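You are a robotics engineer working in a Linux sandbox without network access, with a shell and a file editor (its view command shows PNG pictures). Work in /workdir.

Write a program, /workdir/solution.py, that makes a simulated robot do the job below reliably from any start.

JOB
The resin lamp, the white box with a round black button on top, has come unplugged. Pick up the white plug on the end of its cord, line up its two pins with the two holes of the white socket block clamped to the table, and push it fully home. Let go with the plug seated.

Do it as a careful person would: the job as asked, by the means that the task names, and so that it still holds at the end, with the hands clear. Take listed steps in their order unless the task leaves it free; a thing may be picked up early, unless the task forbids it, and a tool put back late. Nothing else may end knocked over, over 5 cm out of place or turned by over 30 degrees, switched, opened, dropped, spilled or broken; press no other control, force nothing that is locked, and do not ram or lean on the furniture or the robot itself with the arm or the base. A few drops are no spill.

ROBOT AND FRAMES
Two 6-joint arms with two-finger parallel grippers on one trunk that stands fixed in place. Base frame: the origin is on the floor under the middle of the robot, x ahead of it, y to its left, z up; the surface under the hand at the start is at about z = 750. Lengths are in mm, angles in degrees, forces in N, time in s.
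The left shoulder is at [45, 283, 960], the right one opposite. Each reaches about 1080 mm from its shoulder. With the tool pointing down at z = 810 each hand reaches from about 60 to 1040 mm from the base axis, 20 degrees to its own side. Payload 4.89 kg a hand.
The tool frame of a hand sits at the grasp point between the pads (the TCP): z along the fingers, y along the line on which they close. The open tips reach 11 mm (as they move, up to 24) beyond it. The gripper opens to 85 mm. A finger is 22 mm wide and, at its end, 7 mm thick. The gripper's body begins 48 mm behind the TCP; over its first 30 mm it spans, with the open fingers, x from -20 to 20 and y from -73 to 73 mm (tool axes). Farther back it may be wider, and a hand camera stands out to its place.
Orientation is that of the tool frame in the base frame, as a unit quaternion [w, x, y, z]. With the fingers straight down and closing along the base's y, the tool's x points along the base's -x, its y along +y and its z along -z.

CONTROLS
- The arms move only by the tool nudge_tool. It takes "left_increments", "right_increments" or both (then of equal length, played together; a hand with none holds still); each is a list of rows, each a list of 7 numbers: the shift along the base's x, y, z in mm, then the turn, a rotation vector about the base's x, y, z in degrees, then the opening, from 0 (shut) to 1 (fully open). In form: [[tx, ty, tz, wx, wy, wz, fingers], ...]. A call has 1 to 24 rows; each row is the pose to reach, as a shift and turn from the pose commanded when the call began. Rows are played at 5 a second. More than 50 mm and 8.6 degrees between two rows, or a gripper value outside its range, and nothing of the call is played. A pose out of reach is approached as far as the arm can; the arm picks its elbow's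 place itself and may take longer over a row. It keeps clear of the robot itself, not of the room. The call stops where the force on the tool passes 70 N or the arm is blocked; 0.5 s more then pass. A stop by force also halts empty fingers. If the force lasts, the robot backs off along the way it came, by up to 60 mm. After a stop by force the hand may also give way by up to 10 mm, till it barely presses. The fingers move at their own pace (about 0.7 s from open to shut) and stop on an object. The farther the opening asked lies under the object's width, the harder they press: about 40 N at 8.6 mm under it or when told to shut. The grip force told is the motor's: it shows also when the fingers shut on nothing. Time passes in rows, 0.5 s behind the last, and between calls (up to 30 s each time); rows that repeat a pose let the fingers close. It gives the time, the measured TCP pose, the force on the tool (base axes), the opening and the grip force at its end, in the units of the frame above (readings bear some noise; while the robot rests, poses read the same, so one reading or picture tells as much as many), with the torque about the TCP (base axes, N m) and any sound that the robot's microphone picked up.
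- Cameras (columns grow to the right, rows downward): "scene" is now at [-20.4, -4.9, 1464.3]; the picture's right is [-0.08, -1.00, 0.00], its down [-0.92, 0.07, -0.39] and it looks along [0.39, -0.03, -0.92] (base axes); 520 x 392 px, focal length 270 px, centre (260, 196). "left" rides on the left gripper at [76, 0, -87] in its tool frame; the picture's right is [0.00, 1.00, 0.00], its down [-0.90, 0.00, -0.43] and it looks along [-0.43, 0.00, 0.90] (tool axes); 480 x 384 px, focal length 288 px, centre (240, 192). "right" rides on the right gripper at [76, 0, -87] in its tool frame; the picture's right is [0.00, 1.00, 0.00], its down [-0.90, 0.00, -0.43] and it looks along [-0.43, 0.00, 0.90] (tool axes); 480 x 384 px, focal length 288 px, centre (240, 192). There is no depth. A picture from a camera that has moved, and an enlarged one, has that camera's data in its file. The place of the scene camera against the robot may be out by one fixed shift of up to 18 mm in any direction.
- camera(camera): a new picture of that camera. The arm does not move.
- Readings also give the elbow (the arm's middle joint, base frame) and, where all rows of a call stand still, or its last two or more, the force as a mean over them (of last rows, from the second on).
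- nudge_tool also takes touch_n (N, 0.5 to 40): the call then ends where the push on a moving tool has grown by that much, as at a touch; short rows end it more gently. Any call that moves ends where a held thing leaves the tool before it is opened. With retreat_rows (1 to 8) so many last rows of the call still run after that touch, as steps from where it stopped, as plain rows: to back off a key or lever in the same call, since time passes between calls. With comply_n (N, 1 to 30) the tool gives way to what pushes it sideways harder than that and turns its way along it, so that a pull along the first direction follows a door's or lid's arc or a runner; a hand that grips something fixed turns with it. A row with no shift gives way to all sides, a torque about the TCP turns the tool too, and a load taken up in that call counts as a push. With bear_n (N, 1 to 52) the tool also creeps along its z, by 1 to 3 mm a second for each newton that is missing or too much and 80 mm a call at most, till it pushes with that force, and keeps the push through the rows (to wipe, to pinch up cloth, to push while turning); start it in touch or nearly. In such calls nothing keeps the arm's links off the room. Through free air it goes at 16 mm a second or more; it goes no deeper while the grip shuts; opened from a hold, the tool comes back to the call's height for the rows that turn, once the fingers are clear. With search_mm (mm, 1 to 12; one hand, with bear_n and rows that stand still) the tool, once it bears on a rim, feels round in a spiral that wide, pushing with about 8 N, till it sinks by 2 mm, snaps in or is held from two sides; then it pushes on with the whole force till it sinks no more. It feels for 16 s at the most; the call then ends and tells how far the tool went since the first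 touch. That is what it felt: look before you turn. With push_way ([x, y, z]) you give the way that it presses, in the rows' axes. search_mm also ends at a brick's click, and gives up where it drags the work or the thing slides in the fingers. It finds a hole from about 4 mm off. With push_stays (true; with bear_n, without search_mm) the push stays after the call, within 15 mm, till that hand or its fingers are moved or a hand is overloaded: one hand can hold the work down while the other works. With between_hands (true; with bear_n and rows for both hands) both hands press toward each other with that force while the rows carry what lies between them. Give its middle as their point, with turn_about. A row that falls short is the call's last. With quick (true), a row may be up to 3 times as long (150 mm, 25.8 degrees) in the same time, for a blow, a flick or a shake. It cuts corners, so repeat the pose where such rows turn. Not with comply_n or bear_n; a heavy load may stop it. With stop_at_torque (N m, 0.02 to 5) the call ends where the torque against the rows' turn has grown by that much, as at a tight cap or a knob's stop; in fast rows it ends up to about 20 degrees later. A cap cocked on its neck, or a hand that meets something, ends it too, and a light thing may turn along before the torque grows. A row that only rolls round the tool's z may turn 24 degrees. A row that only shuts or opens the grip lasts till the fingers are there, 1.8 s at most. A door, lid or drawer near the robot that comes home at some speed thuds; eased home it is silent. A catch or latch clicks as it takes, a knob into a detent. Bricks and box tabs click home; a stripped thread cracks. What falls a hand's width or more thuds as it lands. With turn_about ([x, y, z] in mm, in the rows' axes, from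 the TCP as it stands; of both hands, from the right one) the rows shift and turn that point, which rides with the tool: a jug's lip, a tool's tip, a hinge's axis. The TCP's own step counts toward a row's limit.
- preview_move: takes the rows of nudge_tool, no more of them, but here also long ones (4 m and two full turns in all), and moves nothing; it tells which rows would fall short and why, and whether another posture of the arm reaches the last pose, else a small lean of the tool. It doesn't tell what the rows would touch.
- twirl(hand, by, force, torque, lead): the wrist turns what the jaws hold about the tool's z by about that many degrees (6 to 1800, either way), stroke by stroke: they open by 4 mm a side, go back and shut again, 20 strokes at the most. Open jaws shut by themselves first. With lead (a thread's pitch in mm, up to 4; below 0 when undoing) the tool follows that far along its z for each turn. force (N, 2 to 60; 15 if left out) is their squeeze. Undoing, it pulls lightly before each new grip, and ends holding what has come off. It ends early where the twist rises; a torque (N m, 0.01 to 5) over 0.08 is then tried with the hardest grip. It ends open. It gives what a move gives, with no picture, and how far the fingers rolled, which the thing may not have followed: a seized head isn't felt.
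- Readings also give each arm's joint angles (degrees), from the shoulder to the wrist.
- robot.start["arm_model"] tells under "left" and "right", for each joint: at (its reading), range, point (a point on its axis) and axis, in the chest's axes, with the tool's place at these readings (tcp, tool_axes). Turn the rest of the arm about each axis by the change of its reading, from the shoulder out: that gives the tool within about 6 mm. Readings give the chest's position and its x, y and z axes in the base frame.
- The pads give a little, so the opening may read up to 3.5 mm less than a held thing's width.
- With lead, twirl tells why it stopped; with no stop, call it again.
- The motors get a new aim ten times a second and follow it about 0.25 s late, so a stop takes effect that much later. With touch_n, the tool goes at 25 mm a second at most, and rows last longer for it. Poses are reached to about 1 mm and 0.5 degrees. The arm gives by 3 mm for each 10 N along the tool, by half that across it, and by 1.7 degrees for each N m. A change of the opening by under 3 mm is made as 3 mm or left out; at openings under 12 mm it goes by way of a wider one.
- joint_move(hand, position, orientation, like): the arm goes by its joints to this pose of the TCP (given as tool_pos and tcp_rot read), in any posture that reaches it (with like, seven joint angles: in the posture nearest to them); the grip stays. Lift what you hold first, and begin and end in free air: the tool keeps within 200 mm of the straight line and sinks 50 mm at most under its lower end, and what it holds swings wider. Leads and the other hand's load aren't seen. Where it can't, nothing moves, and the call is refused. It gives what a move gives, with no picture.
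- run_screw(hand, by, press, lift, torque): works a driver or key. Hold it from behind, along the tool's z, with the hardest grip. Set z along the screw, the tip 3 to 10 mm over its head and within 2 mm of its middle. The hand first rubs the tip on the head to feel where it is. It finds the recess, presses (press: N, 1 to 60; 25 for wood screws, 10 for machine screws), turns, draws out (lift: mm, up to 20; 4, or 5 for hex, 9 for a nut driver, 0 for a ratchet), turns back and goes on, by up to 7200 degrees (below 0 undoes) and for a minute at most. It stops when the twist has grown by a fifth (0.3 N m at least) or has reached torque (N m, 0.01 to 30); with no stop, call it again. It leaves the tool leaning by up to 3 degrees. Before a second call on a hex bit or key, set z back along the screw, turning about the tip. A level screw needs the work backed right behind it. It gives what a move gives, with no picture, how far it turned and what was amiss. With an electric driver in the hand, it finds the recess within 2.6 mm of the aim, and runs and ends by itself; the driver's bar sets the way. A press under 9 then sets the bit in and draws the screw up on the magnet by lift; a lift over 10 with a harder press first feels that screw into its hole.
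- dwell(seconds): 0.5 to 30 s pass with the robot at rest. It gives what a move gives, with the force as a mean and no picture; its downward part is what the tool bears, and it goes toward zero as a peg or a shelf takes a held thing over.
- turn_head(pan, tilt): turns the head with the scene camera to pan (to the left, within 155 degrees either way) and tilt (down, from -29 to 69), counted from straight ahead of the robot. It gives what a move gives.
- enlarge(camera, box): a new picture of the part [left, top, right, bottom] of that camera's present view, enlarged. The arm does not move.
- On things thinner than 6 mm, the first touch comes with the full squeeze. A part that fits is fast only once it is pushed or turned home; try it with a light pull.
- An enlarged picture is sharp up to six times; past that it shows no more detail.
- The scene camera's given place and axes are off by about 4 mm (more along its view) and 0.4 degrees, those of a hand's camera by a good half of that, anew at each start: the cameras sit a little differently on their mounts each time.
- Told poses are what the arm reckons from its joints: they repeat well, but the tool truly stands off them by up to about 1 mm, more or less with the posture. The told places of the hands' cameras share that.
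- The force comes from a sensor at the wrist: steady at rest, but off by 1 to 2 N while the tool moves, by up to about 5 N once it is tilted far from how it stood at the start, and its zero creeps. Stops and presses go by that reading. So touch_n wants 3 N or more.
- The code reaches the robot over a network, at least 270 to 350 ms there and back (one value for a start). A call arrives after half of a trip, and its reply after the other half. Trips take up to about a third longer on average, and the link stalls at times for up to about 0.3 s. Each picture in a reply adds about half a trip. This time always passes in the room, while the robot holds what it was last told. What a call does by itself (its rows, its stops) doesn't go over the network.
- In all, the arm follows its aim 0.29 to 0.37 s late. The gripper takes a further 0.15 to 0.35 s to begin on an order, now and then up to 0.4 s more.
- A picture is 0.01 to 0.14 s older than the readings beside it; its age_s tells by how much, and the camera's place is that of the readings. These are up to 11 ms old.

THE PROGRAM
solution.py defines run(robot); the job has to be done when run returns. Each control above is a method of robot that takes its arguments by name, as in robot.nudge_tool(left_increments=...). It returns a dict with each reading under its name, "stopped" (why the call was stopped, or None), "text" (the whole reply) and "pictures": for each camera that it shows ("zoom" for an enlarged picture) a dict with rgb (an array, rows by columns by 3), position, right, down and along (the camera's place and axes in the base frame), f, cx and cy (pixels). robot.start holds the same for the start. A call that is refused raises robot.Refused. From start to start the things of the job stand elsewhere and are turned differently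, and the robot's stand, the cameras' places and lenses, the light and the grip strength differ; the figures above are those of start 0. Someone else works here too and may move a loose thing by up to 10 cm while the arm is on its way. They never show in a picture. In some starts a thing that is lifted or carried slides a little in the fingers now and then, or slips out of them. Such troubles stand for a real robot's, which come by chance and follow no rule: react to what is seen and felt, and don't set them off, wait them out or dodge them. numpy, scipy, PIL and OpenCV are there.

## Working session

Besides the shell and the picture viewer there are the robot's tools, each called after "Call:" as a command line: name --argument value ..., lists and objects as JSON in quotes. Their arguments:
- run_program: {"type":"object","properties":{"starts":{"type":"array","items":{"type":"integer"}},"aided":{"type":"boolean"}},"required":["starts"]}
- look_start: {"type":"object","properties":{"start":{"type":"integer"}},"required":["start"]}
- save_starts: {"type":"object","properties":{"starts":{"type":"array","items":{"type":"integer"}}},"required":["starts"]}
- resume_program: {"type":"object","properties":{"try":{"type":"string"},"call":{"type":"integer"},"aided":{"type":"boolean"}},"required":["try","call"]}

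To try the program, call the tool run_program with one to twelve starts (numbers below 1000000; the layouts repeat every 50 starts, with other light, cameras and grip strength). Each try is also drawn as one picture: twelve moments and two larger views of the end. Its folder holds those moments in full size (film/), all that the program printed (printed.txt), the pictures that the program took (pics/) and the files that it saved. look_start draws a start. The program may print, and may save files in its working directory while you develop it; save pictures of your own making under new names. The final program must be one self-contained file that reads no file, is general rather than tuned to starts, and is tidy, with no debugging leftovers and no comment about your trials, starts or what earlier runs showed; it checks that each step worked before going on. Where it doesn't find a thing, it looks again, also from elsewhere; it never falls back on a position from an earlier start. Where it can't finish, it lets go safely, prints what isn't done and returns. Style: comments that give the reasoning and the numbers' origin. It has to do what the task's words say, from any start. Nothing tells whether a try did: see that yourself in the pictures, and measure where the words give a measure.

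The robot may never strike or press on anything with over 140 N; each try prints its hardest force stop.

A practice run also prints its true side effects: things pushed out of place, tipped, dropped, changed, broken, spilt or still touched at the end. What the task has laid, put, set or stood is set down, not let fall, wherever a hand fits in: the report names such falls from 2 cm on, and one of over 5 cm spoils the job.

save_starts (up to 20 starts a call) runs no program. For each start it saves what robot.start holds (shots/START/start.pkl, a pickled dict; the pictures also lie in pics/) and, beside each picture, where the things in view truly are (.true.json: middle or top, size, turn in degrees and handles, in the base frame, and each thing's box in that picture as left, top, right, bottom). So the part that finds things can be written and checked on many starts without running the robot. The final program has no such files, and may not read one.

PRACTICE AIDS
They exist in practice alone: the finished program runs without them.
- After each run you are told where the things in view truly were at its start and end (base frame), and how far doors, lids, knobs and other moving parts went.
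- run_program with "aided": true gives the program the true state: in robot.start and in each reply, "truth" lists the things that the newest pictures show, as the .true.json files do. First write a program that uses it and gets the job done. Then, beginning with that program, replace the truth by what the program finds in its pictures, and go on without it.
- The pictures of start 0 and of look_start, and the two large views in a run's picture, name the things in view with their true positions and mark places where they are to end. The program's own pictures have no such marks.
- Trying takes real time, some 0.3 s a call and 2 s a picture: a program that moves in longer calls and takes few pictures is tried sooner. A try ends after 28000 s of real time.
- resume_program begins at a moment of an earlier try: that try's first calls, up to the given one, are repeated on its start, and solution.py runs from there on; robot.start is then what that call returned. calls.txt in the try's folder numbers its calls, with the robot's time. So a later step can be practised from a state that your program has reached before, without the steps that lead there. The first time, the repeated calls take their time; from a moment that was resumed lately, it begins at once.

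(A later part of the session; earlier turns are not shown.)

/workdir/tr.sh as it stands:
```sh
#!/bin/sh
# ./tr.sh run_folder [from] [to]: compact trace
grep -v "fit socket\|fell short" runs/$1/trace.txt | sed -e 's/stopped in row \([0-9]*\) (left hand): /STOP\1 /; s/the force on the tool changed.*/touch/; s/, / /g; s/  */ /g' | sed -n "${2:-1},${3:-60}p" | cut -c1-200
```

```bash
cd /workdir && cat src/f_room.py src/g_hand.py src/h_plan.py
```

```text
# ---------------------------------------------------------------- the hand and the room round it

def tip_reach(width):
    """How far the finger tips reach beyond the TCP: 11 mm open, 24.5 shut, on an arc between."""
    return 24.5 - 13.3 * (width / 85) ** 2.7


def finger_boxes(width):
    """Both fingers in the tool frame, measured in side views: pad, its back, knuckle, links."""
    y, tip = width / 2, tip_reach(width)
    right = np.array([((-11, y, tip - 38), (11, y + 7, tip)),
                      ((-7.5, y + 7, tip - 44), (7.5, y + 13.5, tip - 6)),
                      ((-15, y - 4, tip - 58), (15, y + 33, tip - 43)),
                      ((-18, y / 2, -55), (18, min(y + 40, 75), tip - 58)),
                      ((-18, 10, -90), (18, 72, -55))])
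    left = right.copy()
    left[:, :, 1] = -right[:, ::-1, 1]
    return [*right, *left]


HAND_BOXES = (((-18, -42, -97), (18, 42, -48)),          # palm
              ((58, -13, -112), (96, 13, -76)),          # camera
              ((-56, -15, -120), (-33, 15, -80)),        # cable box
              ((-42, -42, -200), (42, 42, -97)))         # body and wrist


@functools.lru_cache(maxsize=None)
def hand_points(width):
    """Points on the hand, dense on the fingers, which come closest to things."""
    boxes = [(box, 4 if box[1][2] > 0 else 7) for box in finger_boxes(width)]
    return np.concatenate([box_points(*box, step) for box, step in boxes + [(box, 12) for box in HAND_BOXES]])


def agreement(views, centre, reach, step):
    """For each point of a level square: how well the views agree on the pattern there, up to 1."""
    total = squares = looks = 0
    for view in views:
        plan, shown, _ = view.plan(view.log, centre, reach, step)
        pattern = plan - cv2.GaussianBlur(plan, (0, 0), 1.6)
        contrast = np.sqrt(cv2.blur((pattern ** 2).sum(2), (5, 5)) + (0.5 * view.grain) ** 2 + 0.01 ** 2)
        shown = cv2.erode(shown.astype(np.uint8), np.ones((7, 7), np.uint8))
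        pattern *= (shown / contrast)[..., None]
        total, squares, looks = total + pattern, squares + pattern ** 2, looks + shown
    # The mean correlation of all pairs of views; fewer than four views count for less.
    return cv2.blur((total ** 2 - squares).sum(2), (5, 5)) / np.maximum(looks * (looks - 1.0), 10)


class Room:
    """What stands round the plug, other than its cord and the socket block.

    Pictures from several places agree on an edge only at its true height. All
    under such an edge is taken as solid.
    """

    REACH, STEP = 150.0, 2.0

    def __init__(self, views, socket, plug, cord):
        line = np.arange(-self.REACH, self.REACH + 1, self.STEP)
        levels = np.arange(0, 170, 2 * self.STEP)
        middle = np.append(plug.p[:2], socket.p[2] - FACE_HEIGHT)
        score = np.array([agreement(views, middle + z * Z, self.REACH, self.STEP) for z in levels])
        heights = levels[score.argmax(0)]
        tops = (middle + grid(line, line, (0,))).reshape(*heights.shape, 3) + heights[..., None] * Z
        # Bright things smear out by about 12 mm. Specks of a few cells are chance matches.
        known = KDTree(np.concatenate([plug(PLUG_POINTS), cord])).query(tops)[0]
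        found = (score.max(0) > 0.45) & (known > 14) & (clearance(socket, tops) > 12)
        patches = ndimage.label(found, np.ones((3, 3)))[0]
        found &= np.bincount(patches.ravel())[patches] >= 8
        self.tops = tops[found]
        self.corner, self.cell = middle - self.REACH * (X + Y), self.STEP * np.array([1, 1, 2])
        solid = levels <= np.where(found, heights, 0)[..., None]
        self.distances = ndimage.distance_transform_edt(~solid, self.cell)

    def clearance(self, points):
        return ndimage.map_coordinates(self.distances, ((points - self.corner) / self.cell).T, order=0, cval=50)


# ---------------------------------------------------------------- moving and looking

WRIST_RANGE = 162.0      # the last joint turns 175 degrees either way from the arm's heading


class Trouble(Exception):
    """A step did not work out; the text says which."""


def tool_axes(angles):
    """The tool's axes from its lean (x and y of a rotation vector) and its spin about the vertical."""
    return turn(angles * (X + Y)) @ turn(angles * Z) @ DOWN


def enlarged(robot, camera, view, point, reach):
    """A close picture of all within reach of a point; view is the camera as it stands."""
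    half = np.clip(reach * view.scale(point) / view.size[1], 1 / 12, 0.5) * view.size    # sharp up to six times
    low = np.clip(view.project(point) - half, 0, view.size - 2 * half)
    box = [int(round(edge)) for edge in (*low, *(low + 2 * half))]
    return View(robot.enlarge(camera=camera, box=box)["pictures"]["zoom"], view.mount)


class Hand:
    """One arm with its gripper and its camera."""

    def __init__(self, robot, side):
        self.robot, self.side = robot, side
        self.shoulder = np.array([45.0, 283.0 if side == "left" else -283.0, 960.0])
        self.read(robot.start)
        self.opening = self.width
        self.view = View(robot.start["pictures"][side], np.zeros(6))
        self.camera = self.pose.inverse() @ self.view.told

    def read(self, reply):
        w, x, y, z = reply[self.side + "_tcp_rot"]
        self.pose = Pose(np.array(reply[self.side + "_tool_pos"], float),
                         Rotation.from_quat([x, y, z, w]).as_matrix())
        self.force = np.array(reply[self.side + "_ft_force"], float)
        self.width = reply[self.side + "_gripper_width"]
        self.stopped, self.text = reply["stopped"], reply["text"]

    def facing(self, point):
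        return heading(point - self.shoulder)

    def angles(self, pose):
        """The inverse of tool_axes, with the spin counted the way that the wrist can turn."""
        down = pose.R[:, 2]
        lean = unit(np.cross(down, Z)) * np.degrees(np.arccos(np.clip(-down[2], -1, 1)))
        spin = heading((turn(-lean) @ pose.R @ DOWN)[:, 0])
        return lean + (self.facing(pose.p) + wrap(spin - self.facing(pose.p))) * Z

    def can_spin_to(self, pose):
        return abs(self.angles(pose)[2] - self.facing(pose.p)) < WRIST_RANGE

    def line(self, start, end, pivot=np.zeros(3), step=40.0):
        """Poses after start up to end; the tool's point pivot goes straight. Steps stay within a row's limits."""
        first, last = self.angles(start), self.angles(end)
        way = end(pivot) - start(pivot)
        count = int(max(np.linalg.norm(way) / step, np.abs(last - first)[2] / 7.5 + np.hypot(*(last - first)[:2]) / 7.5)) + 1
        poses = []
        for share in np.arange(1, count + 1) / count:
            axes = tool_axes(first + share * (last - first))
            poses.append(Pose(start(pivot) + share * way - axes @ pivot, axes))
        return poses

    def play(self, poses, **options):
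        """One call through these poses. Rows count from the measured pose, so errors don't add up."""
        rows = [[*map(float, pose.p - self.pose.p), *map(float, turn_vector(pose.R @ self.pose.R.T)),
                 min(self.opening / 85, 1.0)] for pose in poses]
        self.read(self.robot.nudge_tool(**{self.side + "_increments": rows}, **options))

    def move(self, target, pivot=np.zeros(3), step=40.0, **options):
        """Go straight to a pose, and tell whether the tool got there."""
        poses = self.line(self.pose, target, pivot, step)
        for first in range(0, len(poses), 21):       # 21 rows turn by less than half a turn
            rows = poses[first:first + 21]
            self.play(rows + rows[-1:], **options)   # the repeated row lets the arm catch up
            if self.stopped:
                return False
        distance, angle = self.pose.gap(target)
        return distance < 5 and angle < 3

    def grip(self, opening):
        self.opening = opening
        self.play([self.pose])

    def wide_view(self):
        picture = self.robot.camera(camera=self.side)["pictures"][self.side]
        return View(picture, self.view.mount).hide(self.pose, finger_boxes(self.width))

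    def close_view(self, point, reach):
        self.view.told = self.pose @ self.camera
        return enlarged(self.robot, self.side, self.view, point, reach)


# ---------------------------------------------------------------- choosing a grasp

# tool: the tool's pose in the plug's frame; width: of what the pads hold; opening: on the way in.
Grasp = namedtuple("Grasp", "tool width opening cost")
# pick: the tool's pose; goal: where the plug is to go; seat: whether that is the socket.
Plan = namedtuple("Plan", "grasp pick goal seat")

HOVER = 4.0              # the pins' tips over the face before they go in
EASY_DEPTH = 12.0        # so far the pins go in with a light push
MOST_LEAN = 42.0         # beyond this the knuckles come lower than the finger tips


def grasps():
    """All ways to hold the plug: by the body's flat sides or, where that can't be, by the sleeve."""
    body = [(2 * BODY[0], shift * Y, roll, pitch, 6.0, 0.5 * abs(roll) + 0.2 * abs(pitch) + abs(shift))
            for shift, roll, pitch in grid((0, -7, 7), (0, -10, 10, -20, 20), np.arange(-60, 61, 10))]
    # The pad's edge stays 2 mm off the body, also where the finger is pitched.
    sleeve = [(2 * CORD_RADIUS, CORD_END + (1 - abs(pitch) / 8) * Y, roll, pitch, 5.0, 45 + 0.2 * abs(pitch))
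              for roll, pitch in grid(np.arange(-180, 180, 10), (0, 15, 30))]
    found = []
    for (width, middle, roll, pitch, depth, cost), side, (room, narrow) in itertools.product(
            body + sleeve, (90, -90), ((22, 0), (12, 6))):
        axes = turn(roll * Y) @ turn(pitch * X) @ turn(side * Z) @ DOWN
        tool = Pose(middle + (depth - tip_reach(width)) * axes[:, 2], axes)
        found.append(Grasp(tool, width, width + room, cost + narrow))
    return found


def plug_over(socket, cord_side, gap):
    """The plug lined up with the holes, its cord toward cord_side * x, its body this far over the face."""
    return socket @ Pose((BODY[2] + gap) * Z, turn(90 * cord_side * Z))


def lean_of(pose):
    return np.degrees(np.arccos(np.clip(-pose.R[2, 2], -1, 1)))


class Planner:
    """Chooses how to take the plug and which way round to put it in."""

    def __init__(self, hand, socket, plug, cord, room):
        self.hand, self.socket, self.plug, self.cord, self.room = hand, socket, plug, cord, room
        # The whole cord is 310 mm long. If much less shows, it is caught under the block.
        self.caught = len(cord) * CORD_STEP < 220
        # How far the cord leaves the plug to the left of the straight way to its other end.
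        bearings = np.degrees(np.unwrap(np.arctan2(*(cord - plug.p).T[1::-1])))
        self.bulge = bearings[0] - bearings[-1]

    def turning_cost(self, pick, place, goal):
        """Turning is to be short, and must not wind a free cord into a loop."""
        spin = self.hand.angles(place)[2] - self.hand.angles(pick)[2]
        swing = wrap(heading(self.cord[-1] - goal.p) - heading(self.cord[-1] - self.plug.p))
        wound = 0 if self.caught else max(abs(self.bulge + spin - swing) - 150, 0)
        return 0.08 * abs(spin) + wound

    def picking_cost(self, grasp, pick):
        """Grows as the hand comes near things; infinite where it would meet the table or the block."""
        shut, open_ = pick(hand_points(grasp.width)), pick(hand_points(grasp.opening))
        points = np.concatenate([shut, open_, open_ - 20 * pick.R[:, 2]])
        gap = clearance(self.socket, points).min()
        if gap < 2:
            return np.inf
        near = self.room.clearance(points)
        cord = pick.inverse()(self.cord[2:])
        on_cord = sum((box_distance(cord, *box) < CORD_RADIUS).sum() for box in finger_boxes(grasp.opening))
        return 3 * max(7 - gap, 0) + 4 * max(12 - near.min(), 0) + 8 * np.sqrt((near < 3).sum()) + 8 * on_cord

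    def seating_options(self, grasp, pick):
        """The ways round that the plug can go into the socket from this grasp, each with its cost."""
        for cord_side in (1,) if self.caught else (1, -1):
            goal = plug_over(self.socket, cord_side, PIN_LENGTH - EASY_DEPTH)
            place = goal @ grasp.tool
            # A lean to the right would bring the hand between the plug and the other hand's camera.
            if lean_of(place) < 31 and place.R[1, 2] < 0.27 and self.hand.can_spin_to(place):
                yield 0.5 * lean_of(place) + self.turning_cost(pick, place, goal), goal, True

    def righting_options(self, grasp, pick):
        """The plug turned as far upright as this grasp allows, and set down before the block."""
        righting = unit(np.cross(self.plug.R[:, 2], Z)) * np.degrees(np.arccos(self.plug.R[2, 2]))
        for share in np.linspace(1, 0.3, 8):
            axes = turn(share * righting) @ self.plug.R
            spot = self.socket([125, 0, -FACE_HEIGHT])
            goal = Pose(spot - (PLUG_POINTS @ axes[2]).min() * Z, axes)
            if lean_of(goal @ grasp.tool) < MOST_LEAN and self.hand.can_spin_to(goal @ grasp.tool):
                yield 200 + (1 - share) * np.linalg.norm(righting), goal, False
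                break

    def plan(self, failed):
        """The cheapest plan whose pick is unlike the tool poses that failed before."""
        options = []
        for grasp in grasps():
            pick = self.plug @ grasp.tool
            if lean_of(pick) < MOST_LEAN and self.hand.can_spin_to(pick):
                cost = grasp.cost + 0.3 * lean_of(pick) + sum(
                    40 * (distance < 15 and angle < 15) for distance, angle in map(pick.gap, failed))
                options += [(cost + more, Plan(grasp, pick, goal, seat)) for more, goal, seat in
                            (*self.seating_options(grasp, pick), *self.righting_options(grasp, pick))]
        best, best_cost = None, np.inf
        for cost, plan in sorted(options, key=lambda option: option[0]):
            if cost >= best_cost:
                break
            cost += self.picking_cost(plan.grasp, plan.pick)
            if cost < best_cost and clearance(self.socket, (plan.goal @ plan.grasp.tool)(hand_points(plan.grasp.opening))).min() > 1:
                best, best_cost = plan, cost
        if best is None:
            raise Trouble("there is no room for the fingers round the plug")
        return best
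```

```bash
cd /workdir && cat src/i_job.py
```

```text
# ---------------------------------------------------------------- the job

SURVEY_HEIGHT = 205.0    # of the TCP over the table: above all that stands on the bench
GOOD_SUPPORT = 0.7       # a true fit has over 0.85 of its outline on edges, a false one under 0.5


class Job:
    def __init__(self, robot):
        self.robot = robot
        self.hand, self.observer = Hand(robot, "left"), Hand(robot, "right")
        self.socket, self.socket_views = None, []
        self.held = None                 # the plug's pose in the tool frame, while it is held
        self.watching = False            # whether the right hand is at its post beside the socket
        self.failed = []                 # tool poses at which a pick went wrong

    # ------------------------------------------------------------ getting about

    def rise(self, hand, height=SURVEY_HEIGHT):
        if hand.pose.p[2] < TABLE_Z + height - 5:
            hand.move(hand.pose.moved((TABLE_Z + height - hand.pose.p[2]) * Z))

    def travel(self, hand, target):
        """To a pose by way of the free air over the bench."""
        self.rise(hand)
        above = target.moved(max(TABLE_Z + SURVEY_HEIGHT - target.p[2], 0) * Z)
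        return hand.move(above) and (above.p[2] == target.p[2] or hand.move(target, step=15, touch_n=6))

    def park_observer(self):
        """Out to the right, clear of the left arm and of the head's view."""
        if self.watching:
            self.rise(self.observer, 280)
        self.watching = False
        self.observer.move(Pose(self.observer.shoulder + [430, -170, 120], DOWN))

    def post_observer(self):
        """Put the right camera 330 mm beside the socket and 22 degrees up: it sees under the plug from there."""
        if not self.watching:
            along = turn(-22 * X) @ Y
            camera = Pose(self.socket.p + 20 * Z - 330 * along, np.stack([-X, np.cross(X, along), along], 1))
            self.watching = True
            if not self.travel(self.observer, camera @ self.observer.camera.inverse()):
                raise Trouble("the right hand did not get to where it sees the socket")

    def circle_round(self, point, reach, step):
        """Wide and close pictures of a point from four sides: the camera sits 76 mm off the tool's axis."""
        hand = self.hand
        way = 1 if hand.angles(hand.pose)[2] < hand.facing(point) else -1
        wide, close = [], []
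        for spin in range(-135, 136, step):
            axes = tool_axes((hand.facing(point) + way * spin) * Z)
            self.travel(hand, Pose(np.append(point[:2], TABLE_Z + SURVEY_HEIGHT), axes))
            wide.append(hand.wide_view())
            if spin % 90:
                close.append(hand.close_view(point, reach))
        return wide, close

    # ------------------------------------------------------------ finding things

    def measure_socket(self, guess):
        """Fit the socket and the left camera's mount together; whether that worked."""
        wide, close = self.circle_round(guess, 60, 90)
        faces = [face for face in (find_face(view, guess, 35) for view in close) if face]
        if not faces:
            return False
        # The socket is level. Its height and the camera's cannot be told apart, so the table's settles it.
        socket, support = fit(socket_outlines, short_end_forward(faces[0], wide), close, (5, 4, 2.5, 1.5, 0.8, 0.8),
                              [5, 5, 0.8, 0.01, 0.01, 5], [2, 2, 3.5, 0.25, 0.25, 0.25])
        if support < GOOD_SUPPORT:
            self.hand.view.mount[:] = 0
            return False
        self.socket, self.socket_views = socket, wide
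        return True

    def find_socket(self):
        for head in (None, (0, 60), (30, 60), (-30, 60), (0, 45)):
            if head:
                self.robot.turn_head(pan=head[0], tilt=head[1])
                self.travel(self.hand, Pose(self.hand.shoulder + [430, 200, 120], DOWN))
            scene = View(self.robot.camera(camera="scene")["pictures"]["scene"], np.zeros(6))
            for guess in socket_candidates(scene)[:3]:
                face = find_face(enlarged(self.robot, "scene", scene, guess, 90), guess, 50)
                if face and self.measure_socket(face.p):
                    return
        raise Trouble("the socket was not found")

    def find_plug(self):
        """The plug's pose and the wide pictures of its surroundings."""
        hand = self.hand
        # First over the table just behind the block, then round about it.
        for spot in ((140, -40), (140, -200), (60, 120), (0, -100), (140, -40)):
            above = self.socket([*spot, 300])
            self.travel(hand, Pose(above, tool_axes(-15 * Y)))
            overview = hand.wide_view()
            for guess in plug_candidates(overview, self.socket)[:2]:
                wide, close = self.circle_round(guess, 55, 45)
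                plug, support = find_plug(close, guess, self.socket.p[2] - FACE_HEIGHT)
                if support > GOOD_SUPPORT:
                    return plug, wide + [overview]
        raise Trouble("the plug was not found")

    def side_view(self):
        """A close picture of the socket's face from the right, its camera set true on the ring."""
        view = self.observer.close_view(self.socket.p + 22 * Z, 48)
        view.hide(self.hand.pose, finger_boxes(self.hand.width))
        fit(socket_outlines, self.socket, [view], (6, 3, 1.5, 0.8), [0.01] * 6, [2, 2, 2, 0.25, 0.25, 0.25])
        return view

    def check_grip(self, grasp):
        """Measure anew how the plug sits in the fingers: it may slide, or turn between the pads."""
        hand = self.hand
        if hand.width < grasp.width - 6:
            self.held = None
            raise Trouble("the plug slipped out of the fingers")
        expected = hand.pose @ self.held
        views = [hand.close_view(expected([0, -6, -3]), 40)] + ([self.side_view()] if self.watching else [])
        best, best_support = None, 0.0
        for slide, pitch in ((0, 0), (0, 15), (0, -15), (6, 0), (6, 20), (6, -20), (0, 35), (0, -35)):
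            guess = expected.moved(slide * hand.pose.R[:, 2], pitch * hand.pose.R[:, 1])
            plug, support = fit(outlines_with_pins, guess, views, (4, 3, 2, 1.2, 0.8), [3, 3, 3, 6, 6, 6])
            if support > best_support + 0.02:
                best, best_support = plug, support
            if best_support > 0.85:
                break
        if best_support > 0.55:
            self.held = hand.pose.inverse() @ best
        return best_support

    # ------------------------------------------------------------ handling the plug

    def pick_up(self, plug, plan):
        hand, grasp = self.hand, plan.grasp
        hand.opening = grasp.opening
        if not self.travel(hand, plan.pick.moved(-60 * plan.pick.R[:, 2])):
            self.failed.append(plan.pick)
            raise Trouble("the hand did not get over the plug")
        # Someone may have moved the plug meanwhile.
        view = hand.close_view(plug.p, 45).hide(hand.pose, finger_boxes(hand.width))
        seen, support = fit(plug_outlines, plug, [view], (3, 2, 1.2, 0.8), [1.5, 1.5, 0.5, 1, 1, 2])
        if support < 0.55 or seen.gap(plug)[0] > 4:
            raise Trouble("the plug is no longer where it was")
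        pick = seen @ grasp.tool
        if not hand.move(pick, step=10, touch_n=6):
            self.failed.append(plan.pick)
            raise Trouble("the fingers met something on the way to the plug")
        hand.grip(0)
        if abs(hand.width - grasp.width) > 5:
            self.failed.append(plan.pick)
            raise Trouble("the fingers did not close on the plug")
        self.held = hand.pose.inverse() @ seen
        self.check_grip(grasp)

    def bring(self, plug, grasp, most=10.0):
        """Move the held plug to a pose, its cord's end in a straight line, and check the grip."""
        target = plug @ self.held.inverse()
        arrived = self.hand.move(target, pivot=self.held(CORD_END), step=15, touch_n=most)
        self.check_grip(grasp)
        return arrived

    def sweeps_clear(self, start, end, grasp):
        """Whether the held plug and the hand pass the table and the block between two poses of the plug."""
        points = np.concatenate([self.held(PLUG_POINTS), hand_points(grasp.width)])
        tools = self.hand.line(start @ self.held.inverse(), end @ self.held.inverse(), self.held(CORD_END), 6)
        return all(clearance(self.socket, tool(points)).min() > 2 for tool in tools[len(tools) // 4:])

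    def carry(self, plan, planner):
        """Bring the plug over the holes without pulling the cord tight or laying it over the face."""
        plug = self.hand.pose @ self.held
        hover = plan.goal.moved((EASY_DEPTH + HOVER) * Z)
        if planner.caught:
            # Little cord is free. So stay low, and turn the plug right over where the cord comes out.
            stage = hover.moved(26 * self.socket.R[:, 0] + 2 * Z)
            across = (stage(CORD_END) - plug(CORD_END)) * (X + Y)
        else:
            # High enough to lift the cord off the block, and to pass over what stands on the way.
            tops = planner.room.tops
            in_way = KDTree(np.linspace(plug.p, hover.p, 30)[:, :2]).query(tops[:, :2])[0] < 40
            height = np.clip(tops[in_way, 2].max(initial=0) + 10 - self.socket.p[2], 35, 65)
            stage, across = hover.moved(height * Z), np.zeros(3)
        lift = (stage(PLUG_POINTS)[:, 2].min() - plug(PLUG_POINTS)[:, 2].min()) * Z
        for share in (1, 0.75, 0.5, 0.25, 0):
            lifted = plug.moved(lift + share * across)
            if self.sweeps_clear(plug, lifted, plan.grasp):
                break
        for pose in (lifted, stage):
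            if not any(self.bring(pose, plan.grasp, 14 if planner.caught else 8) for _ in range(2)):
                raise Trouble("the cord or something else held the plug back")
        self.post_observer()
        self.check_grip(plan.grasp)

    def line_up(self, plan):
        """Move the pins over the holes till both cameras agree that they are there."""
        hover = plan.goal.moved((EASY_DEPTH + HOVER) * Z)
        for _ in range(5):
            self.bring(hover, plan.grasp, 14)
            plug = self.hand.pose @ self.held
            if np.linalg.norm((plug(PIN_MIDDLE) - hover(PIN_MIDDLE))[:2]) < 0.8 and plug.gap(hover)[1] < 2:
                return

    def gap_under(self, plug):
        """How far the plug's body is from the face; infinite unless its pins are in the holes."""
        tips, middle = self.socket.inverse()(plug([PIN_MIDDLE, -BODY[2] * Z]))
        return middle[2] if tips[2] < -4 and np.linalg.norm(tips[:2]) < 4 else np.inf

    def push(self, force, **options):
        self.hand.play([self.hand.pose] * 8, bear_n=force, push_way=[0, 0, -1], **options)

    def insert(self, plan):
        """Feel the pins into the holes, and push as far as this grasp allows."""
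        hand = self.hand
        for _ in range(3):
            self.line_up(plan)
            hand.move(hand.pose.moved(-(HOVER + EASY_DEPTH) * Z), step=2, touch_n=7)
            if self.gap_under(hand.pose @ self.held) == np.inf:
                self.push(15, search_mm=4)
            self.check_grip(plan.grasp)
            gap = self.gap_under(hand.pose @ self.held)
            if gap < np.inf:
                break
            hand.move(hand.pose.moved(HOVER * Z))
        else:
            raise Trouble("the pins did not go into the holes")
        # The sleeve is too far off the pins to push by, and the finger tips must not land on the face first.
        fingers = hand.pose.moved(-gap * Z)(hand_points(hand.width))
        if plan.grasp.width > BODY[0] and clearance(self.socket, fingers).min() > 1:
            self.push(40)

    def let_go(self, opening):
        """Open the fingers and draw them back along their length."""
        hand = self.hand
        hand.grip(opening)
        self.held = None
        hand.move(hand.pose.moved(-45 * hand.pose.R[:, 2]), step=15)

    def set_down(self, opening):
        """Lower the held plug till it stands on something, and let go."""
        hand = self.hand
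        drop = hand.pose(self.held(PLUG_POINTS))[:, 2].min() - (self.socket.p[2] - FACE_HEIGHT)
        hand.move(hand.pose.moved(-(drop + 2) * Z), step=5, touch_n=5)
        self.let_go(opening)

    def seen_gap(self, goal):
        """Look from the side at the plug in the socket, with the left hand off it."""
        self.post_observer()
        views = [self.side_view(), self.hand.close_view(goal.p, 45).hide(self.hand.pose, finger_boxes(self.hand.width))]
        plug, support = max((fit(plug_outlines, goal.moved(z * Z), views, (3, 2, 1.2, 0.8), [1, 1, 3, 3, 3, 2])
                             for z in (-7, -3, 1, 5)), key=lambda f: f[1])
        return self.gap_under(plug) if support > 0.55 else np.inf

    def press_home(self, gap):
        """Push on the plug's back with the shut finger tips."""
        hand = self.hand
        top = self.socket((gap + 2 * BODY[2] + tip_reach(0)) * Z)
        axes = tool_axes((-180 if hand.angles(hand.pose)[2] < -90 else 0) * Z)
        hand.opening = 0
        hand.move(Pose(top + 25 * Z, axes))
        hand.move(Pose(top - 4 * Z, axes), step=3, touch_n=5)
        self.push(42)
        hand.move(Pose(top + 50 * Z, axes), step=15)
        hand.grip(60)

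    def attempt(self):
        """One go from looking for the plug to letting go of it; whether it is then seen to be home."""
        plug, views = self.find_plug()
        if self.gap_under(plug) < np.inf:
            goal = plug_over(self.socket, -np.sign(plug.R[:, 1] @ self.socket.R[:, 0]), PIN_LENGTH - EASY_DEPTH)
        else:
            cord = follow_cord(views + self.socket_views, self.socket, plug)
            planner = Planner(self.hand, self.socket, plug, cord, Room(views, self.socket, plug, cord))
            plan = planner.plan(self.failed)
            goal = plan.goal
            self.pick_up(plug, plan)
            if not plan.seat:
                self.bring(plug.moved(25 * Z), plan.grasp)
                self.bring(goal.moved(25 * Z), plan.grasp)
                self.set_down(plan.grasp.opening)
                return False
            self.carry(plan, planner)
            self.insert(plan)
            self.let_go(plan.grasp.opening)
        for _ in range(3):
            gap = self.seen_gap(goal)
            if gap == np.inf:
                raise Trouble("the plug did not stay in the socket")
            if gap < 1.2:
                return True
            self.press_home(gap)
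        raise Trouble("the plug did not go fully home")

    def back_off(self):
        """Leave the plug standing somewhere, and take the left hand up."""
        if self.held is not None:
            self.set_down(self.hand.width + 16)
        elif self.hand.pose.p[2] < TABLE_Z + 130:
            self.let_go(max(self.hand.opening, self.hand.width + 12))
        self.rise(self.hand)

    def do(self):
        self.park_observer()
        self.find_socket()
        for _ in range(6):
            try:
                if self.attempt():
                    return
            except Trouble as trouble:
                print(f"Starting over: {trouble}.")
                self.back_off()
            self.park_observer()
            self.hand.opening = 85
        raise Trouble("all attempts are used up")


def run(robot):
    job = Job(robot)
    try:
        job.do()
        print("The plug is home.")
    except (Trouble, robot.Refused) as trouble:
        print(f"The plug is not in the socket: {trouble}.")
    job.back_off()
```

```bash
cd /workdir && cat dev/trace.py dev/replay.py dev/common.py dev/t_room.py; cat mt.py; ls runs; ls runs/011_start5 runs/011_start5/pics | head -60
```

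```text
# ================= DEV TRACE (not part of the final program)
import pickle, time
np.set_printoptions(precision=1, suppress=True, linewidth=200)
_log = open('trace.txt', 'w'); _replies = []; _state = {'clock': 0, 'truth': None}
def LOG(*a): print('%6.1f' % _state['clock'], *a, file=_log, flush=True)
def PZ(p): return f"{p.p} hd{heading(p.R[:,0]):.1f} z{(p.R[:2,2]*57.3)}"
class _Robot:
    def __init__(s, r): s.r = r; s.start = r.start; s.Refused = r.Refused; _replies.append(('start', {}, s.strip(r.start)))
    def strip(s, r):
        r = dict(r)
        if 'pictures' in r: r['pictures'] = {k: {**v, 'rgb': cv2.imencode('.png', v['rgb'])[1]} for k, v in r['pictures'].items()}
        return r
    def __getattr__(s, name):
        def call(**kw):
            r = getattr(s.r, name)(**kw); _replies.append((name, kw, s.strip(r))); _state['clock'] = r.get('clock', _state['clock'])
            if name == 'nudge_tool':
                h = 'left' if 'left_increments' in kw else 'right'
                extra = [l for l in r['text'].split('\n') if not l.startswith(('left_', 'right_', 'chest', 'head', 'clock', 'stopped', 'left joints', 'right joints', 'stops so far'))]
                o = {k: v for k, v in kw.items() if 'incr' not in k}
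                if o or r['stopped'] or extra or r[h + '_gripper_force'] > 5:
                    LOG(f'  #{len(_replies)-1}', h[0], len(kw[h + '_increments']), o, r[h + '_tool_pos'], 'F', r[h + '_ft_force'], 'T', r[h + '_wrist_torque'], 'w', r[h + '_gripper_width'], r[h + '_gripper_force'], (r['stopped'] or '')[:90], extra or '')
            return r
        return call
def _wrap(cls, name, after):
    f = getattr(cls, name) if cls else globals()[name]
    def g(*a, **k):
        r = f(*a, **k); after(r, *a); return r
    setattr(cls, name, g) if cls else globals().__setitem__(name, g)
_wrap(Job, 'measure_socket', lambda r, j, g: LOG('socket', r, j.socket and PZ(j.socket), 'mount', j.hand.view.mount.round(2)))
_wrap(None, 'find_plug', lambda r, v, g, z: LOG('find_plug', g, PZ(r[0]), round(r[1], 2)))
_wrap(None, 'plug_candidates', lambda r, *a: LOG('candidates', np.array(r)[:4, :2].tolist() if r else r) if 0 else None)
_wrap(Planner, 'plan', lambda p, s, f: LOG('plan caught', s.caught, len(s.cord) * 6, 'bulge', round(s.bulge), 'w', p.grasp.width, p.grasp.opening, 'cost', p.grasp.cost, round(s.picking_cost(p.grasp, p.pick), 1), 'tool', p.grasp.tool.p, 'pick', s.hand.angles(p.pick), 'place', s.hand.angles(p.goal @ p.grasp.tool), 'cord', round(heading(-p.goal.R[:, 1])), p.seat))
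def _grip(r, j, g):
    d = g.tool @ j.held; P = j.hand.pose @ j.held
    LOG('grip', round(r, 2), 'slid', d.p, turn_vector(d.R), 'tips', j.socket.inverse()(P(PIN_MIDDLE)), 'tilt', P.R[:2, 2] * 57.3, 'hd', round(heading(P.R[:, 0]), 1), 'side' if j.watching else '')
_wrap(Job, 'check_grip', _grip)
_wrap(Job, 'seen_gap', lambda r, *a: LOG('seen_gap', round(r, 2)))
_wrap(Hand, 'move', lambda r, h, t, *a: None if r else LOG('  move fell short', h.side, np.array(h.pose.gap(t))))
_fit = fit
def fit(o, pose, views, reaches, *a):
    r = _fit(o, pose, views, reaches, *a)
    if len(views) == 1 and o in (plug_outlines, socket_outlines): LOG('  fit', o.__name__, round(r[1], 2), r[0].p - pose.p, views[0].mount if o is socket_outlines else '')
    return r
_run = run
def print(*a, **k):
    import builtins
    if 'file' not in k: LOG('PRINT', *a)
    builtins.print(*a, **k)
def run(robot):
    try: _run(_Robot(robot))
    finally:
        LOG('cpu', round(time.process_time())); pickle.dump(_replies, open('replies.pkl', 'wb'))
"""Replays a recorded try through the current source until the calls differ; keeps the objects in G."""
exec(open('dev/common.py').read())
class End(BaseException): pass
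class Fake:
    class Refused(Exception): pass
    def __init__(s,folder,stop=10**6):
        s.L=pickle.load(open(folder+'/replies.pkl','rb')); s.i=0; s.stop=stop; s.start=s.load(s.L[0][2])
    def load(s,r):
        r=dict(r)
        if 'pictures' in r: r['pictures']={k:{**v,'rgb':cv2.imdecode(v['rgb'],1)} for k,v in r['pictures'].items()}
        return r
    def __getattr__(s,name):
        def call(**kw):
            s.i+=1
            if s.i>=len(s.L) or s.i>s.stop or s.L[s.i][0]!=name: raise End()
            return s.load(s.L[s.i][2])
        return call
def surveyed(folder):
    """(job, plug, wide views) after the first survey"""
    j=Job(Fake(folder)); j.park_observer(); j.find_socket(); plug,views=j.find_plug(); return j,plug,views
def room_picture(room,S,pose):
    H=np.zeros((151,151)); c=((room.tops-room.corner)[:,:2]/2).round().astype(int); H[c[:,0],c[:,1]]=room.tops[:,2]
    h=cv2.applyColorMap(np.clip((H-750)/150*255,0,255).astype(np.uint8),cv2.COLORMAP_JET)[:,:,::-1].copy(); h[H==0]=0
    h=cv2.resize(h,None,fx=3,fy=3,interpolation=cv2.INTER_NEAREST)
    for P in (pose(PLUG_POINTS),S(box_points(*SOCKET_BOXES[1],8)),S(box_points((30,-335,0),(170,-165,0.1),200))):
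        c=((P-room.corner)[:,:2]/2*3).round().astype(np.int32)[:,::-1].copy(); cv2.polylines(h,[cv2.convexHull(c)],True,(255,255,255))
    return h
import pickle,json,time,glob,sys
exec(''.join(open(f).read() for f in sorted(glob.glob('src/*.py'))))
np.set_printoptions(precision=2,suppress=True,linewidth=170)
def draw_plug(v,pose,fx=1,outl=None):
    im=cv2.resize(v.rgb,None,fx=fx,fy=fx,interpolation=cv2.INTER_CUBIC)
    for o in (outl or plug_outlines)(v,pose):
        for q in v.project(pose(o.points)): cv2.circle(im,tuple(int(a) for a in np.round(((q+.5)*fx-.5)*16)),20,(255,0,0),-1,cv2.LINE_AA,4)
    if outl is None:
      for q in v.project(pose(np.concatenate(PINS)[::6])): cv2.circle(im,tuple(int(a) for a in np.round(q*fx)),2,(0,255,0),-1)
    return im
def show(ims,cols,name='pics/a.png',fx=1):
    ims=[cv2.resize(i,ims[0].shape[1::-1]) for i in ims]
    while len(ims)%cols: ims.append(ims[0]*0)
    M=np.vstack([np.hstack(ims[i:i+cols]) for i in range(0,len(ims),cols)])
    cv2.imwrite(name,cv2.resize(M,None,fx=fx,fy=fx,interpolation=cv2.INTER_AREA)[:,:,::-1])
def survey(s):
    L=pickle.load(open(f'runs/007_start{s}/log.pkl','rb'))
    T={t['name']:t for t in L[0]['truth']}; m=np.zeros(6)
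    zz=[View(r['pictures']['zoom'],m) for r in L[1:] if 'zoom' in r['pictures']]
    full=[View(r['pictures']['left'],m) for r in L[1:] if 'left' in r['pictures']]
    for v in full: v.hide(v.told@Pose(np.array([76,0,-85.5]),np.array([[0,1,0],[-.903,0,-.43],[-.43,0,.903]]).T).inverse(),finger_boxes(85))
    S=np.array(T['socket']['centre'])+[0,0,11]
    P,sup=fit(socket_outlines,Pose(S,np.eye(3)),zz[5:],[5,4,2.5,1.5,.8,.8],[5,5,1.5,.01,.01,5],[1.5]*3+[.2]*3)
    return L,T,zz,full,P
exec(open('dev/replay.py').read())
ims=[]
for f in sys.argv[1:]:
    j,plug,views=surveyed(f); cord=follow_cord(views+j.socket_views,j.socket,plug)
    ims.append(room_picture(Room(views,j.socket,plug,cord),j.socket,plug))
show(ims,4,fx=.7)
import sys,cv2,numpy as np
def montage(files,out,cols=3,size=(480,384)):
    ims=[]
    for f in files:
        im=cv2.imread(f); im=cv2.resize(im,size,interpolation=cv2.INTER_AREA)
        cv2.putText(im,'/'.join(f.split('/')[-3::2]),(4,14),0,0.45,(0,255,255),1)
        ims.append(im)
    while len(ims)%cols: ims.append(np.zeros_like(ims[0]))
    cv2.imwrite(out,np.vstack([np.hstack(ims[i:i+cols]) for i in range(0,len(ims),cols)]))
if __name__=='__main__':
    montage(sys.argv[3:],sys.argv[1],int(sys.argv[2]))
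002_start1
004_start0
005_start0
006_start0
007_start1
007_start13
007_start18
007_start19
007_start24
007_start26
007_start4
007_start5
008_start0
009_start0
010_start1
010_start10
011_start10
011_start13
011_start24
011_start26
011_start4
011_start5
runs/011_start5:
calls.txt
film
film.png
pics
printed.txt
replies.pkl
solution.py
trace.txt

runs/011_start5/pics:
000_left.json
000_left.png
000_right.json
000_right.png
000_scene.json
000_scene.png
002_scene.json
002_scene.png
003_zoom.json
003_zoom.png
005_left.json
005_left.png
007_zoom.json
007_zoom.png
009_left.json
009_left.png
010_zoom.json
010_zoom.png
013_left.json
013_left.png
014_zoom.json
014_zoom.png
017_left.json
017_left.png
018_zoom.json
018_zoom.png
022_left.json
022_left.png
025_left.json
025_left.png
026_zoom.json
026_zoom.png
028_left.json
028_left.png
031_left.json
031_left.png
032_zoom.json
032_zoom.png
034_left.json
034_left.png
037_left.json
037_left.png
038_zoom.json
038_zoom.png
040_left.json
040_left.png
043_left.json
043_left.png
044_zoom.json
```

```bash
cd /workdir && ./tr.sh 011_start4 1 200
```

```text
 22.1 socket True [355. 109.2 793.1] hd-0.0 z[-0. -0.] mount [-0.5 0.7 1. -0.1 -0. 0. ]
 54.8 find_plug [684. 243.2 778.1] [663.8 268.3 775. ] hd-88.8 z[57.3 1.3] 0.34
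 79.3 find_plug [ 534. -227.8 778.1] [ 505.7 -214.1 789.8] hd60.8 z[ 0.1 57.3] 0.37
 108.7 find_plug [771. 15.2 778.1] [790.2 14.4 758.3] hd166.2 z[45.2 8.5] 0.44
 131.9 find_plug [468. -68.8 778.1] [455.3 -73. 801.7] hd141.7 z[ -5.9 -55.4] 0.26
 162.0 find_plug [414. 39.2 778.1] [411.1 36.6 778.6] hd171.9 z[-41. -4.7] 0.94
 162.0 plan caught True 102 bulge -5 w 36.0 58.0 cost 5.0 40.3 tool [-3. 0. 16.9] pick [ 6. -35.7 -93. ] place [ 10. -0. -180.] cord 0 True
 175.8 #114 l 9 {'touch_n': 6} [366.6 29.2 840.5] F [1.9 -2.1 -0.6] T [0.23 0.17 0.27] w 58.5 0.1 
 175.8 fit plug_outlines 0.94 [-1.2 0.4 0. ] 
 179.7 #116 l 7 {'touch_n': 6} [399.2 36.0 792.8] F [1.3 -1.4 0.0] T [0.15 0.16 0.18] w 58.5 0.0 
 181.8 #117 l 1 {} [399.1 35.9 793.0] F [0.9 -0.9 2.3] T [0.18 0.08 0.19] w 38.8 39.9 
 181.8 grip 0.86 slid [ 1. 0.2 -0.7] [-0.4 1.7 -0.4] tips [ 77.1 -68.9 -35.7] tilt [-42.5 -5. ] hd 171.4 
 185.3 #119 l 5 {'touch_n': 14} [401.4 45.0 842.2] F [0.0 -1.4 -4.2] T [0.03 0.16 0.24] w 38.8 39.9 
 185.3 grip 0.81 slid [ 2.8 2.6 -6.4] [26.6 1.7 9.3] tips [ 80.4 -76. 9.1] tilt [-39.1 21.6] hd -174.0 
 188.5 #121 l 15 {'touch_n': 14} [382.1 64.6 843.0] F [0.2 -1.5 -3.7] T [0.14 0.44 0.29] w 36.1 39.8 STOP9 touch
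 188.5 grip 0.7 slid [ 1. 4.4 -4.8] [-6.1 -4.2 4.5] tips [ 55.4 -41.8 5.3] tilt [-36.3 -5.3] hd 126.4 
 190.7 #123 l 12 {'touch_n': 14} [382.2 65.4 847.3] F [1.2 -1.0 -2.9] T [-0.03 0.4 0.16] w 36.5 39.4 STOP4 touch
 190.7 grip 0.96 slid [ 1.9 5.5 -7.4] [37.4 -6.7 4.3] tips [ 30.6 -52.9 -0. ] tilt [ 5.4 16.6] hd 120.9 
 190.7 PRINT Starting over: the cord or something else held the plug back.
 192.6 #125 l 10 {'touch_n': 5} [381.5 65.2 844.3] F [0.3 -1.6 -2.8] T [0.06 0.25 0.19] w 36.5 39.5 STOP3 touch
 228.3 find_plug [ 534. -227.8 778.1] [ 518.3 -208.3 805.3] hd89.8 z[57.2 -0.2] 0.39
 252.0 find_plug [771. 21.2 778.1] [788.6 23.9 750. ] hd12.9 z[-49.9 -2.6] 0.45
 282.8 find_plug [771. 15.2 778.1] [788.5 24.4 749.8] hd-167.3 z[50.2 2.8] 0.41
 306.1 find_plug [468. -68.8 778.1] [444.8 -73.5 803.3] hd-84.4 z[ 0.2 55.2] 0.26
 335.6 find_plug [414. 24.2 778.1] [407.9 27.2 779.1] hd165.6 z[ -4.5 -16.5] 0.96
 335.6 plan caught True 114 bulge -19 w 7.0 19.0 cost 51.0 24.7 tool [ -3.4 -33. 21.2] pick [ 19.1 5.3 -102.8] place [ 10. -0. -180.] cord 0 True
 348.5 #228 l 7 {'touch_n': 6} [422.6 31.2 865.5] F [1.9 0.9 1.0] T [-0.17 0.24 0.11] w 18.6 0.0 
 348.5 fit plug_outlines 0.93 [-0.3 0.1 0.5] 
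 352.3 #230 l 7 {'touch_n': 6} [418.6 48.9 818.8] F [2.2 0.2 2.0] T [-0.1 0.16 0.07] w 18.6 0.3 STOP7 touch
 352.3 PRINT Starting over: the fingers met something on the way to the plug.
 387.4 find_plug [684. 246.2 778.1] [664.8 266.4 773.4] hd-5.0 z[-55. -0.4] 0.34
 410.4 find_plug [771. 24.2 778.1] [790.7 13.6 760.4] hd-158.7 z[-49. -2.2] 0.45
 440.9 find_plug [771. 15.2 778.1] [788.4 24.6 749.4] hd-175.0 z[49.7 5.2] 0.43
 464.6 find_plug [468. -68.8 778.1] [446.8 -73. 806.8] hd-101.8 z[ 0.4 -55.8] 0.26
 494.3 find_plug [414. 24.2 778.1] [409.2 27.1 779.7] hd165.2 z[ -4.4 -15.2] 0.96
 494.3 plan caught True 108 bulge -19 w 36.0 58.0 cost 0.0 0.0 tool [ 0. 0. 17.2] pick [ 15.4 -4.4 -104.7] place [ 0. -0. -180.] cord 0 True
 506.9 #332 l 8 {'touch_n': 6} [403.3 6.5 854.5] F [1.7 -0.3 0.8] T [0.01 0.23 0.09] w 58.5 0.1 
 506.9 fit plug_outlines 0.97 [-0.6 0. 0.4] 
 510.9 #334 l 8 {'touch_n': 6} [407.9 23.1 796.2] F [1.3 0.3 0.7] T [-0.07 0.19 0.07] w 58.5 0.0 
 513.2 #335 l 1 {} [407.9 23.1 796.2] F [1.2 0.1 0.9] T [-0.06 0.19 0.08] w 36.1 40.1 
 513.2 grip 0.93 slid [0.6 0.3 0.2] [ 0.1 0.1 -0.2] tips [ 55.8 -73.4 -43.1] tilt [ -4.2 -15.2] hd 165.4 
 517.0 #337 l 5 {'touch_n': 14} [406.8 47.8 844.6] F [-0.4 -1.5 -7.5] T [-0.29 0.41 0.19] w 36.1 39.6 
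 517.0 grip 0.95 slid [0.5 0.1 0.5] [-0. 0.2 -0.2] tips [ 54.6 -49.1 5.5] tilt [ -4. -14.7] hd 165.6 
 521.3 #339 l 14 {'touch_n': 14} [380.8 108.6 848.7] F [-0.8 -1.8 -3.0] T [0.19 0.26 0.0] w 36.1 39.8 
 521.3 grip 0.91 slid [ 0.3 -0.3 0.1] [-0.3 0.1 0.3] tips [26.7 -0.3 7.5] tilt [-0.8 0.2] hd 90.1 
 528.8 #342 r 4 {'touch_n': 6} [354.1 -82.5 923.9] F [2.6 -0.3 2.0] T [-0.11 0.24 0.25] w 85.1 0.1 
 528.8 grip 0.92 slid [ 0.3 -0.1 -0.4] [-0. -0.2 0.4] tips [26.3 -0.2 7. ] tilt [-0.5 -0.1] hd 90.2 side
 531.9 #345 l 3 {'touch_n': 14} [355.5 109.1 845.5] F [1.4 -0.7 -1.0] T [0.0 0.19 0.02] w 36.1 39.9 
 531.9 grip 0.89 slid [ 0.2 -0. -0.3] [ 0.2 0.1 -0. ] tips [ 0.7 -0. 3.9] tilt [-0. 0.2] hd 89.5 side
 534.9 #348 l 10 {'touch_n': 7} [355.5 109.0 840.0] F [1.0 -0.6 -0.8] T [0.01 0.09 0.03] w 36.1 39.8 STOP6 touch
 540.9 #349 l 8 {'bear_n': 15 'push_way': [0 0 -1] 'search_mm': 4} [354.2 109.8 827.8] F [0.3 -0.3 -1.8] T [0.02 0.03 0.03] w 36.1 40.2 STOP8 it sank and bears again or is held from two sides; the com
 540.9 grip 0.79 slid [ 0.3 -0.1 -0.1] [0.6 0.6 0.4] tips [ -0.3 0.1 -13.6] tilt [-0.2 1.2] hd 90.2 side
 544.5 #352 l 8 {'bear_n': 40 'push_way': [0 0 -1]} [354.7 109.5 821.7] F [-8.3 5.2 39.3] T [0.28 0.28 0.06] w 36.1 40.0 ['heard: snap']
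 548.5 seen_gap -0.51
 548.5 PRINT The plug is home.
 554.2 cpu 29
```

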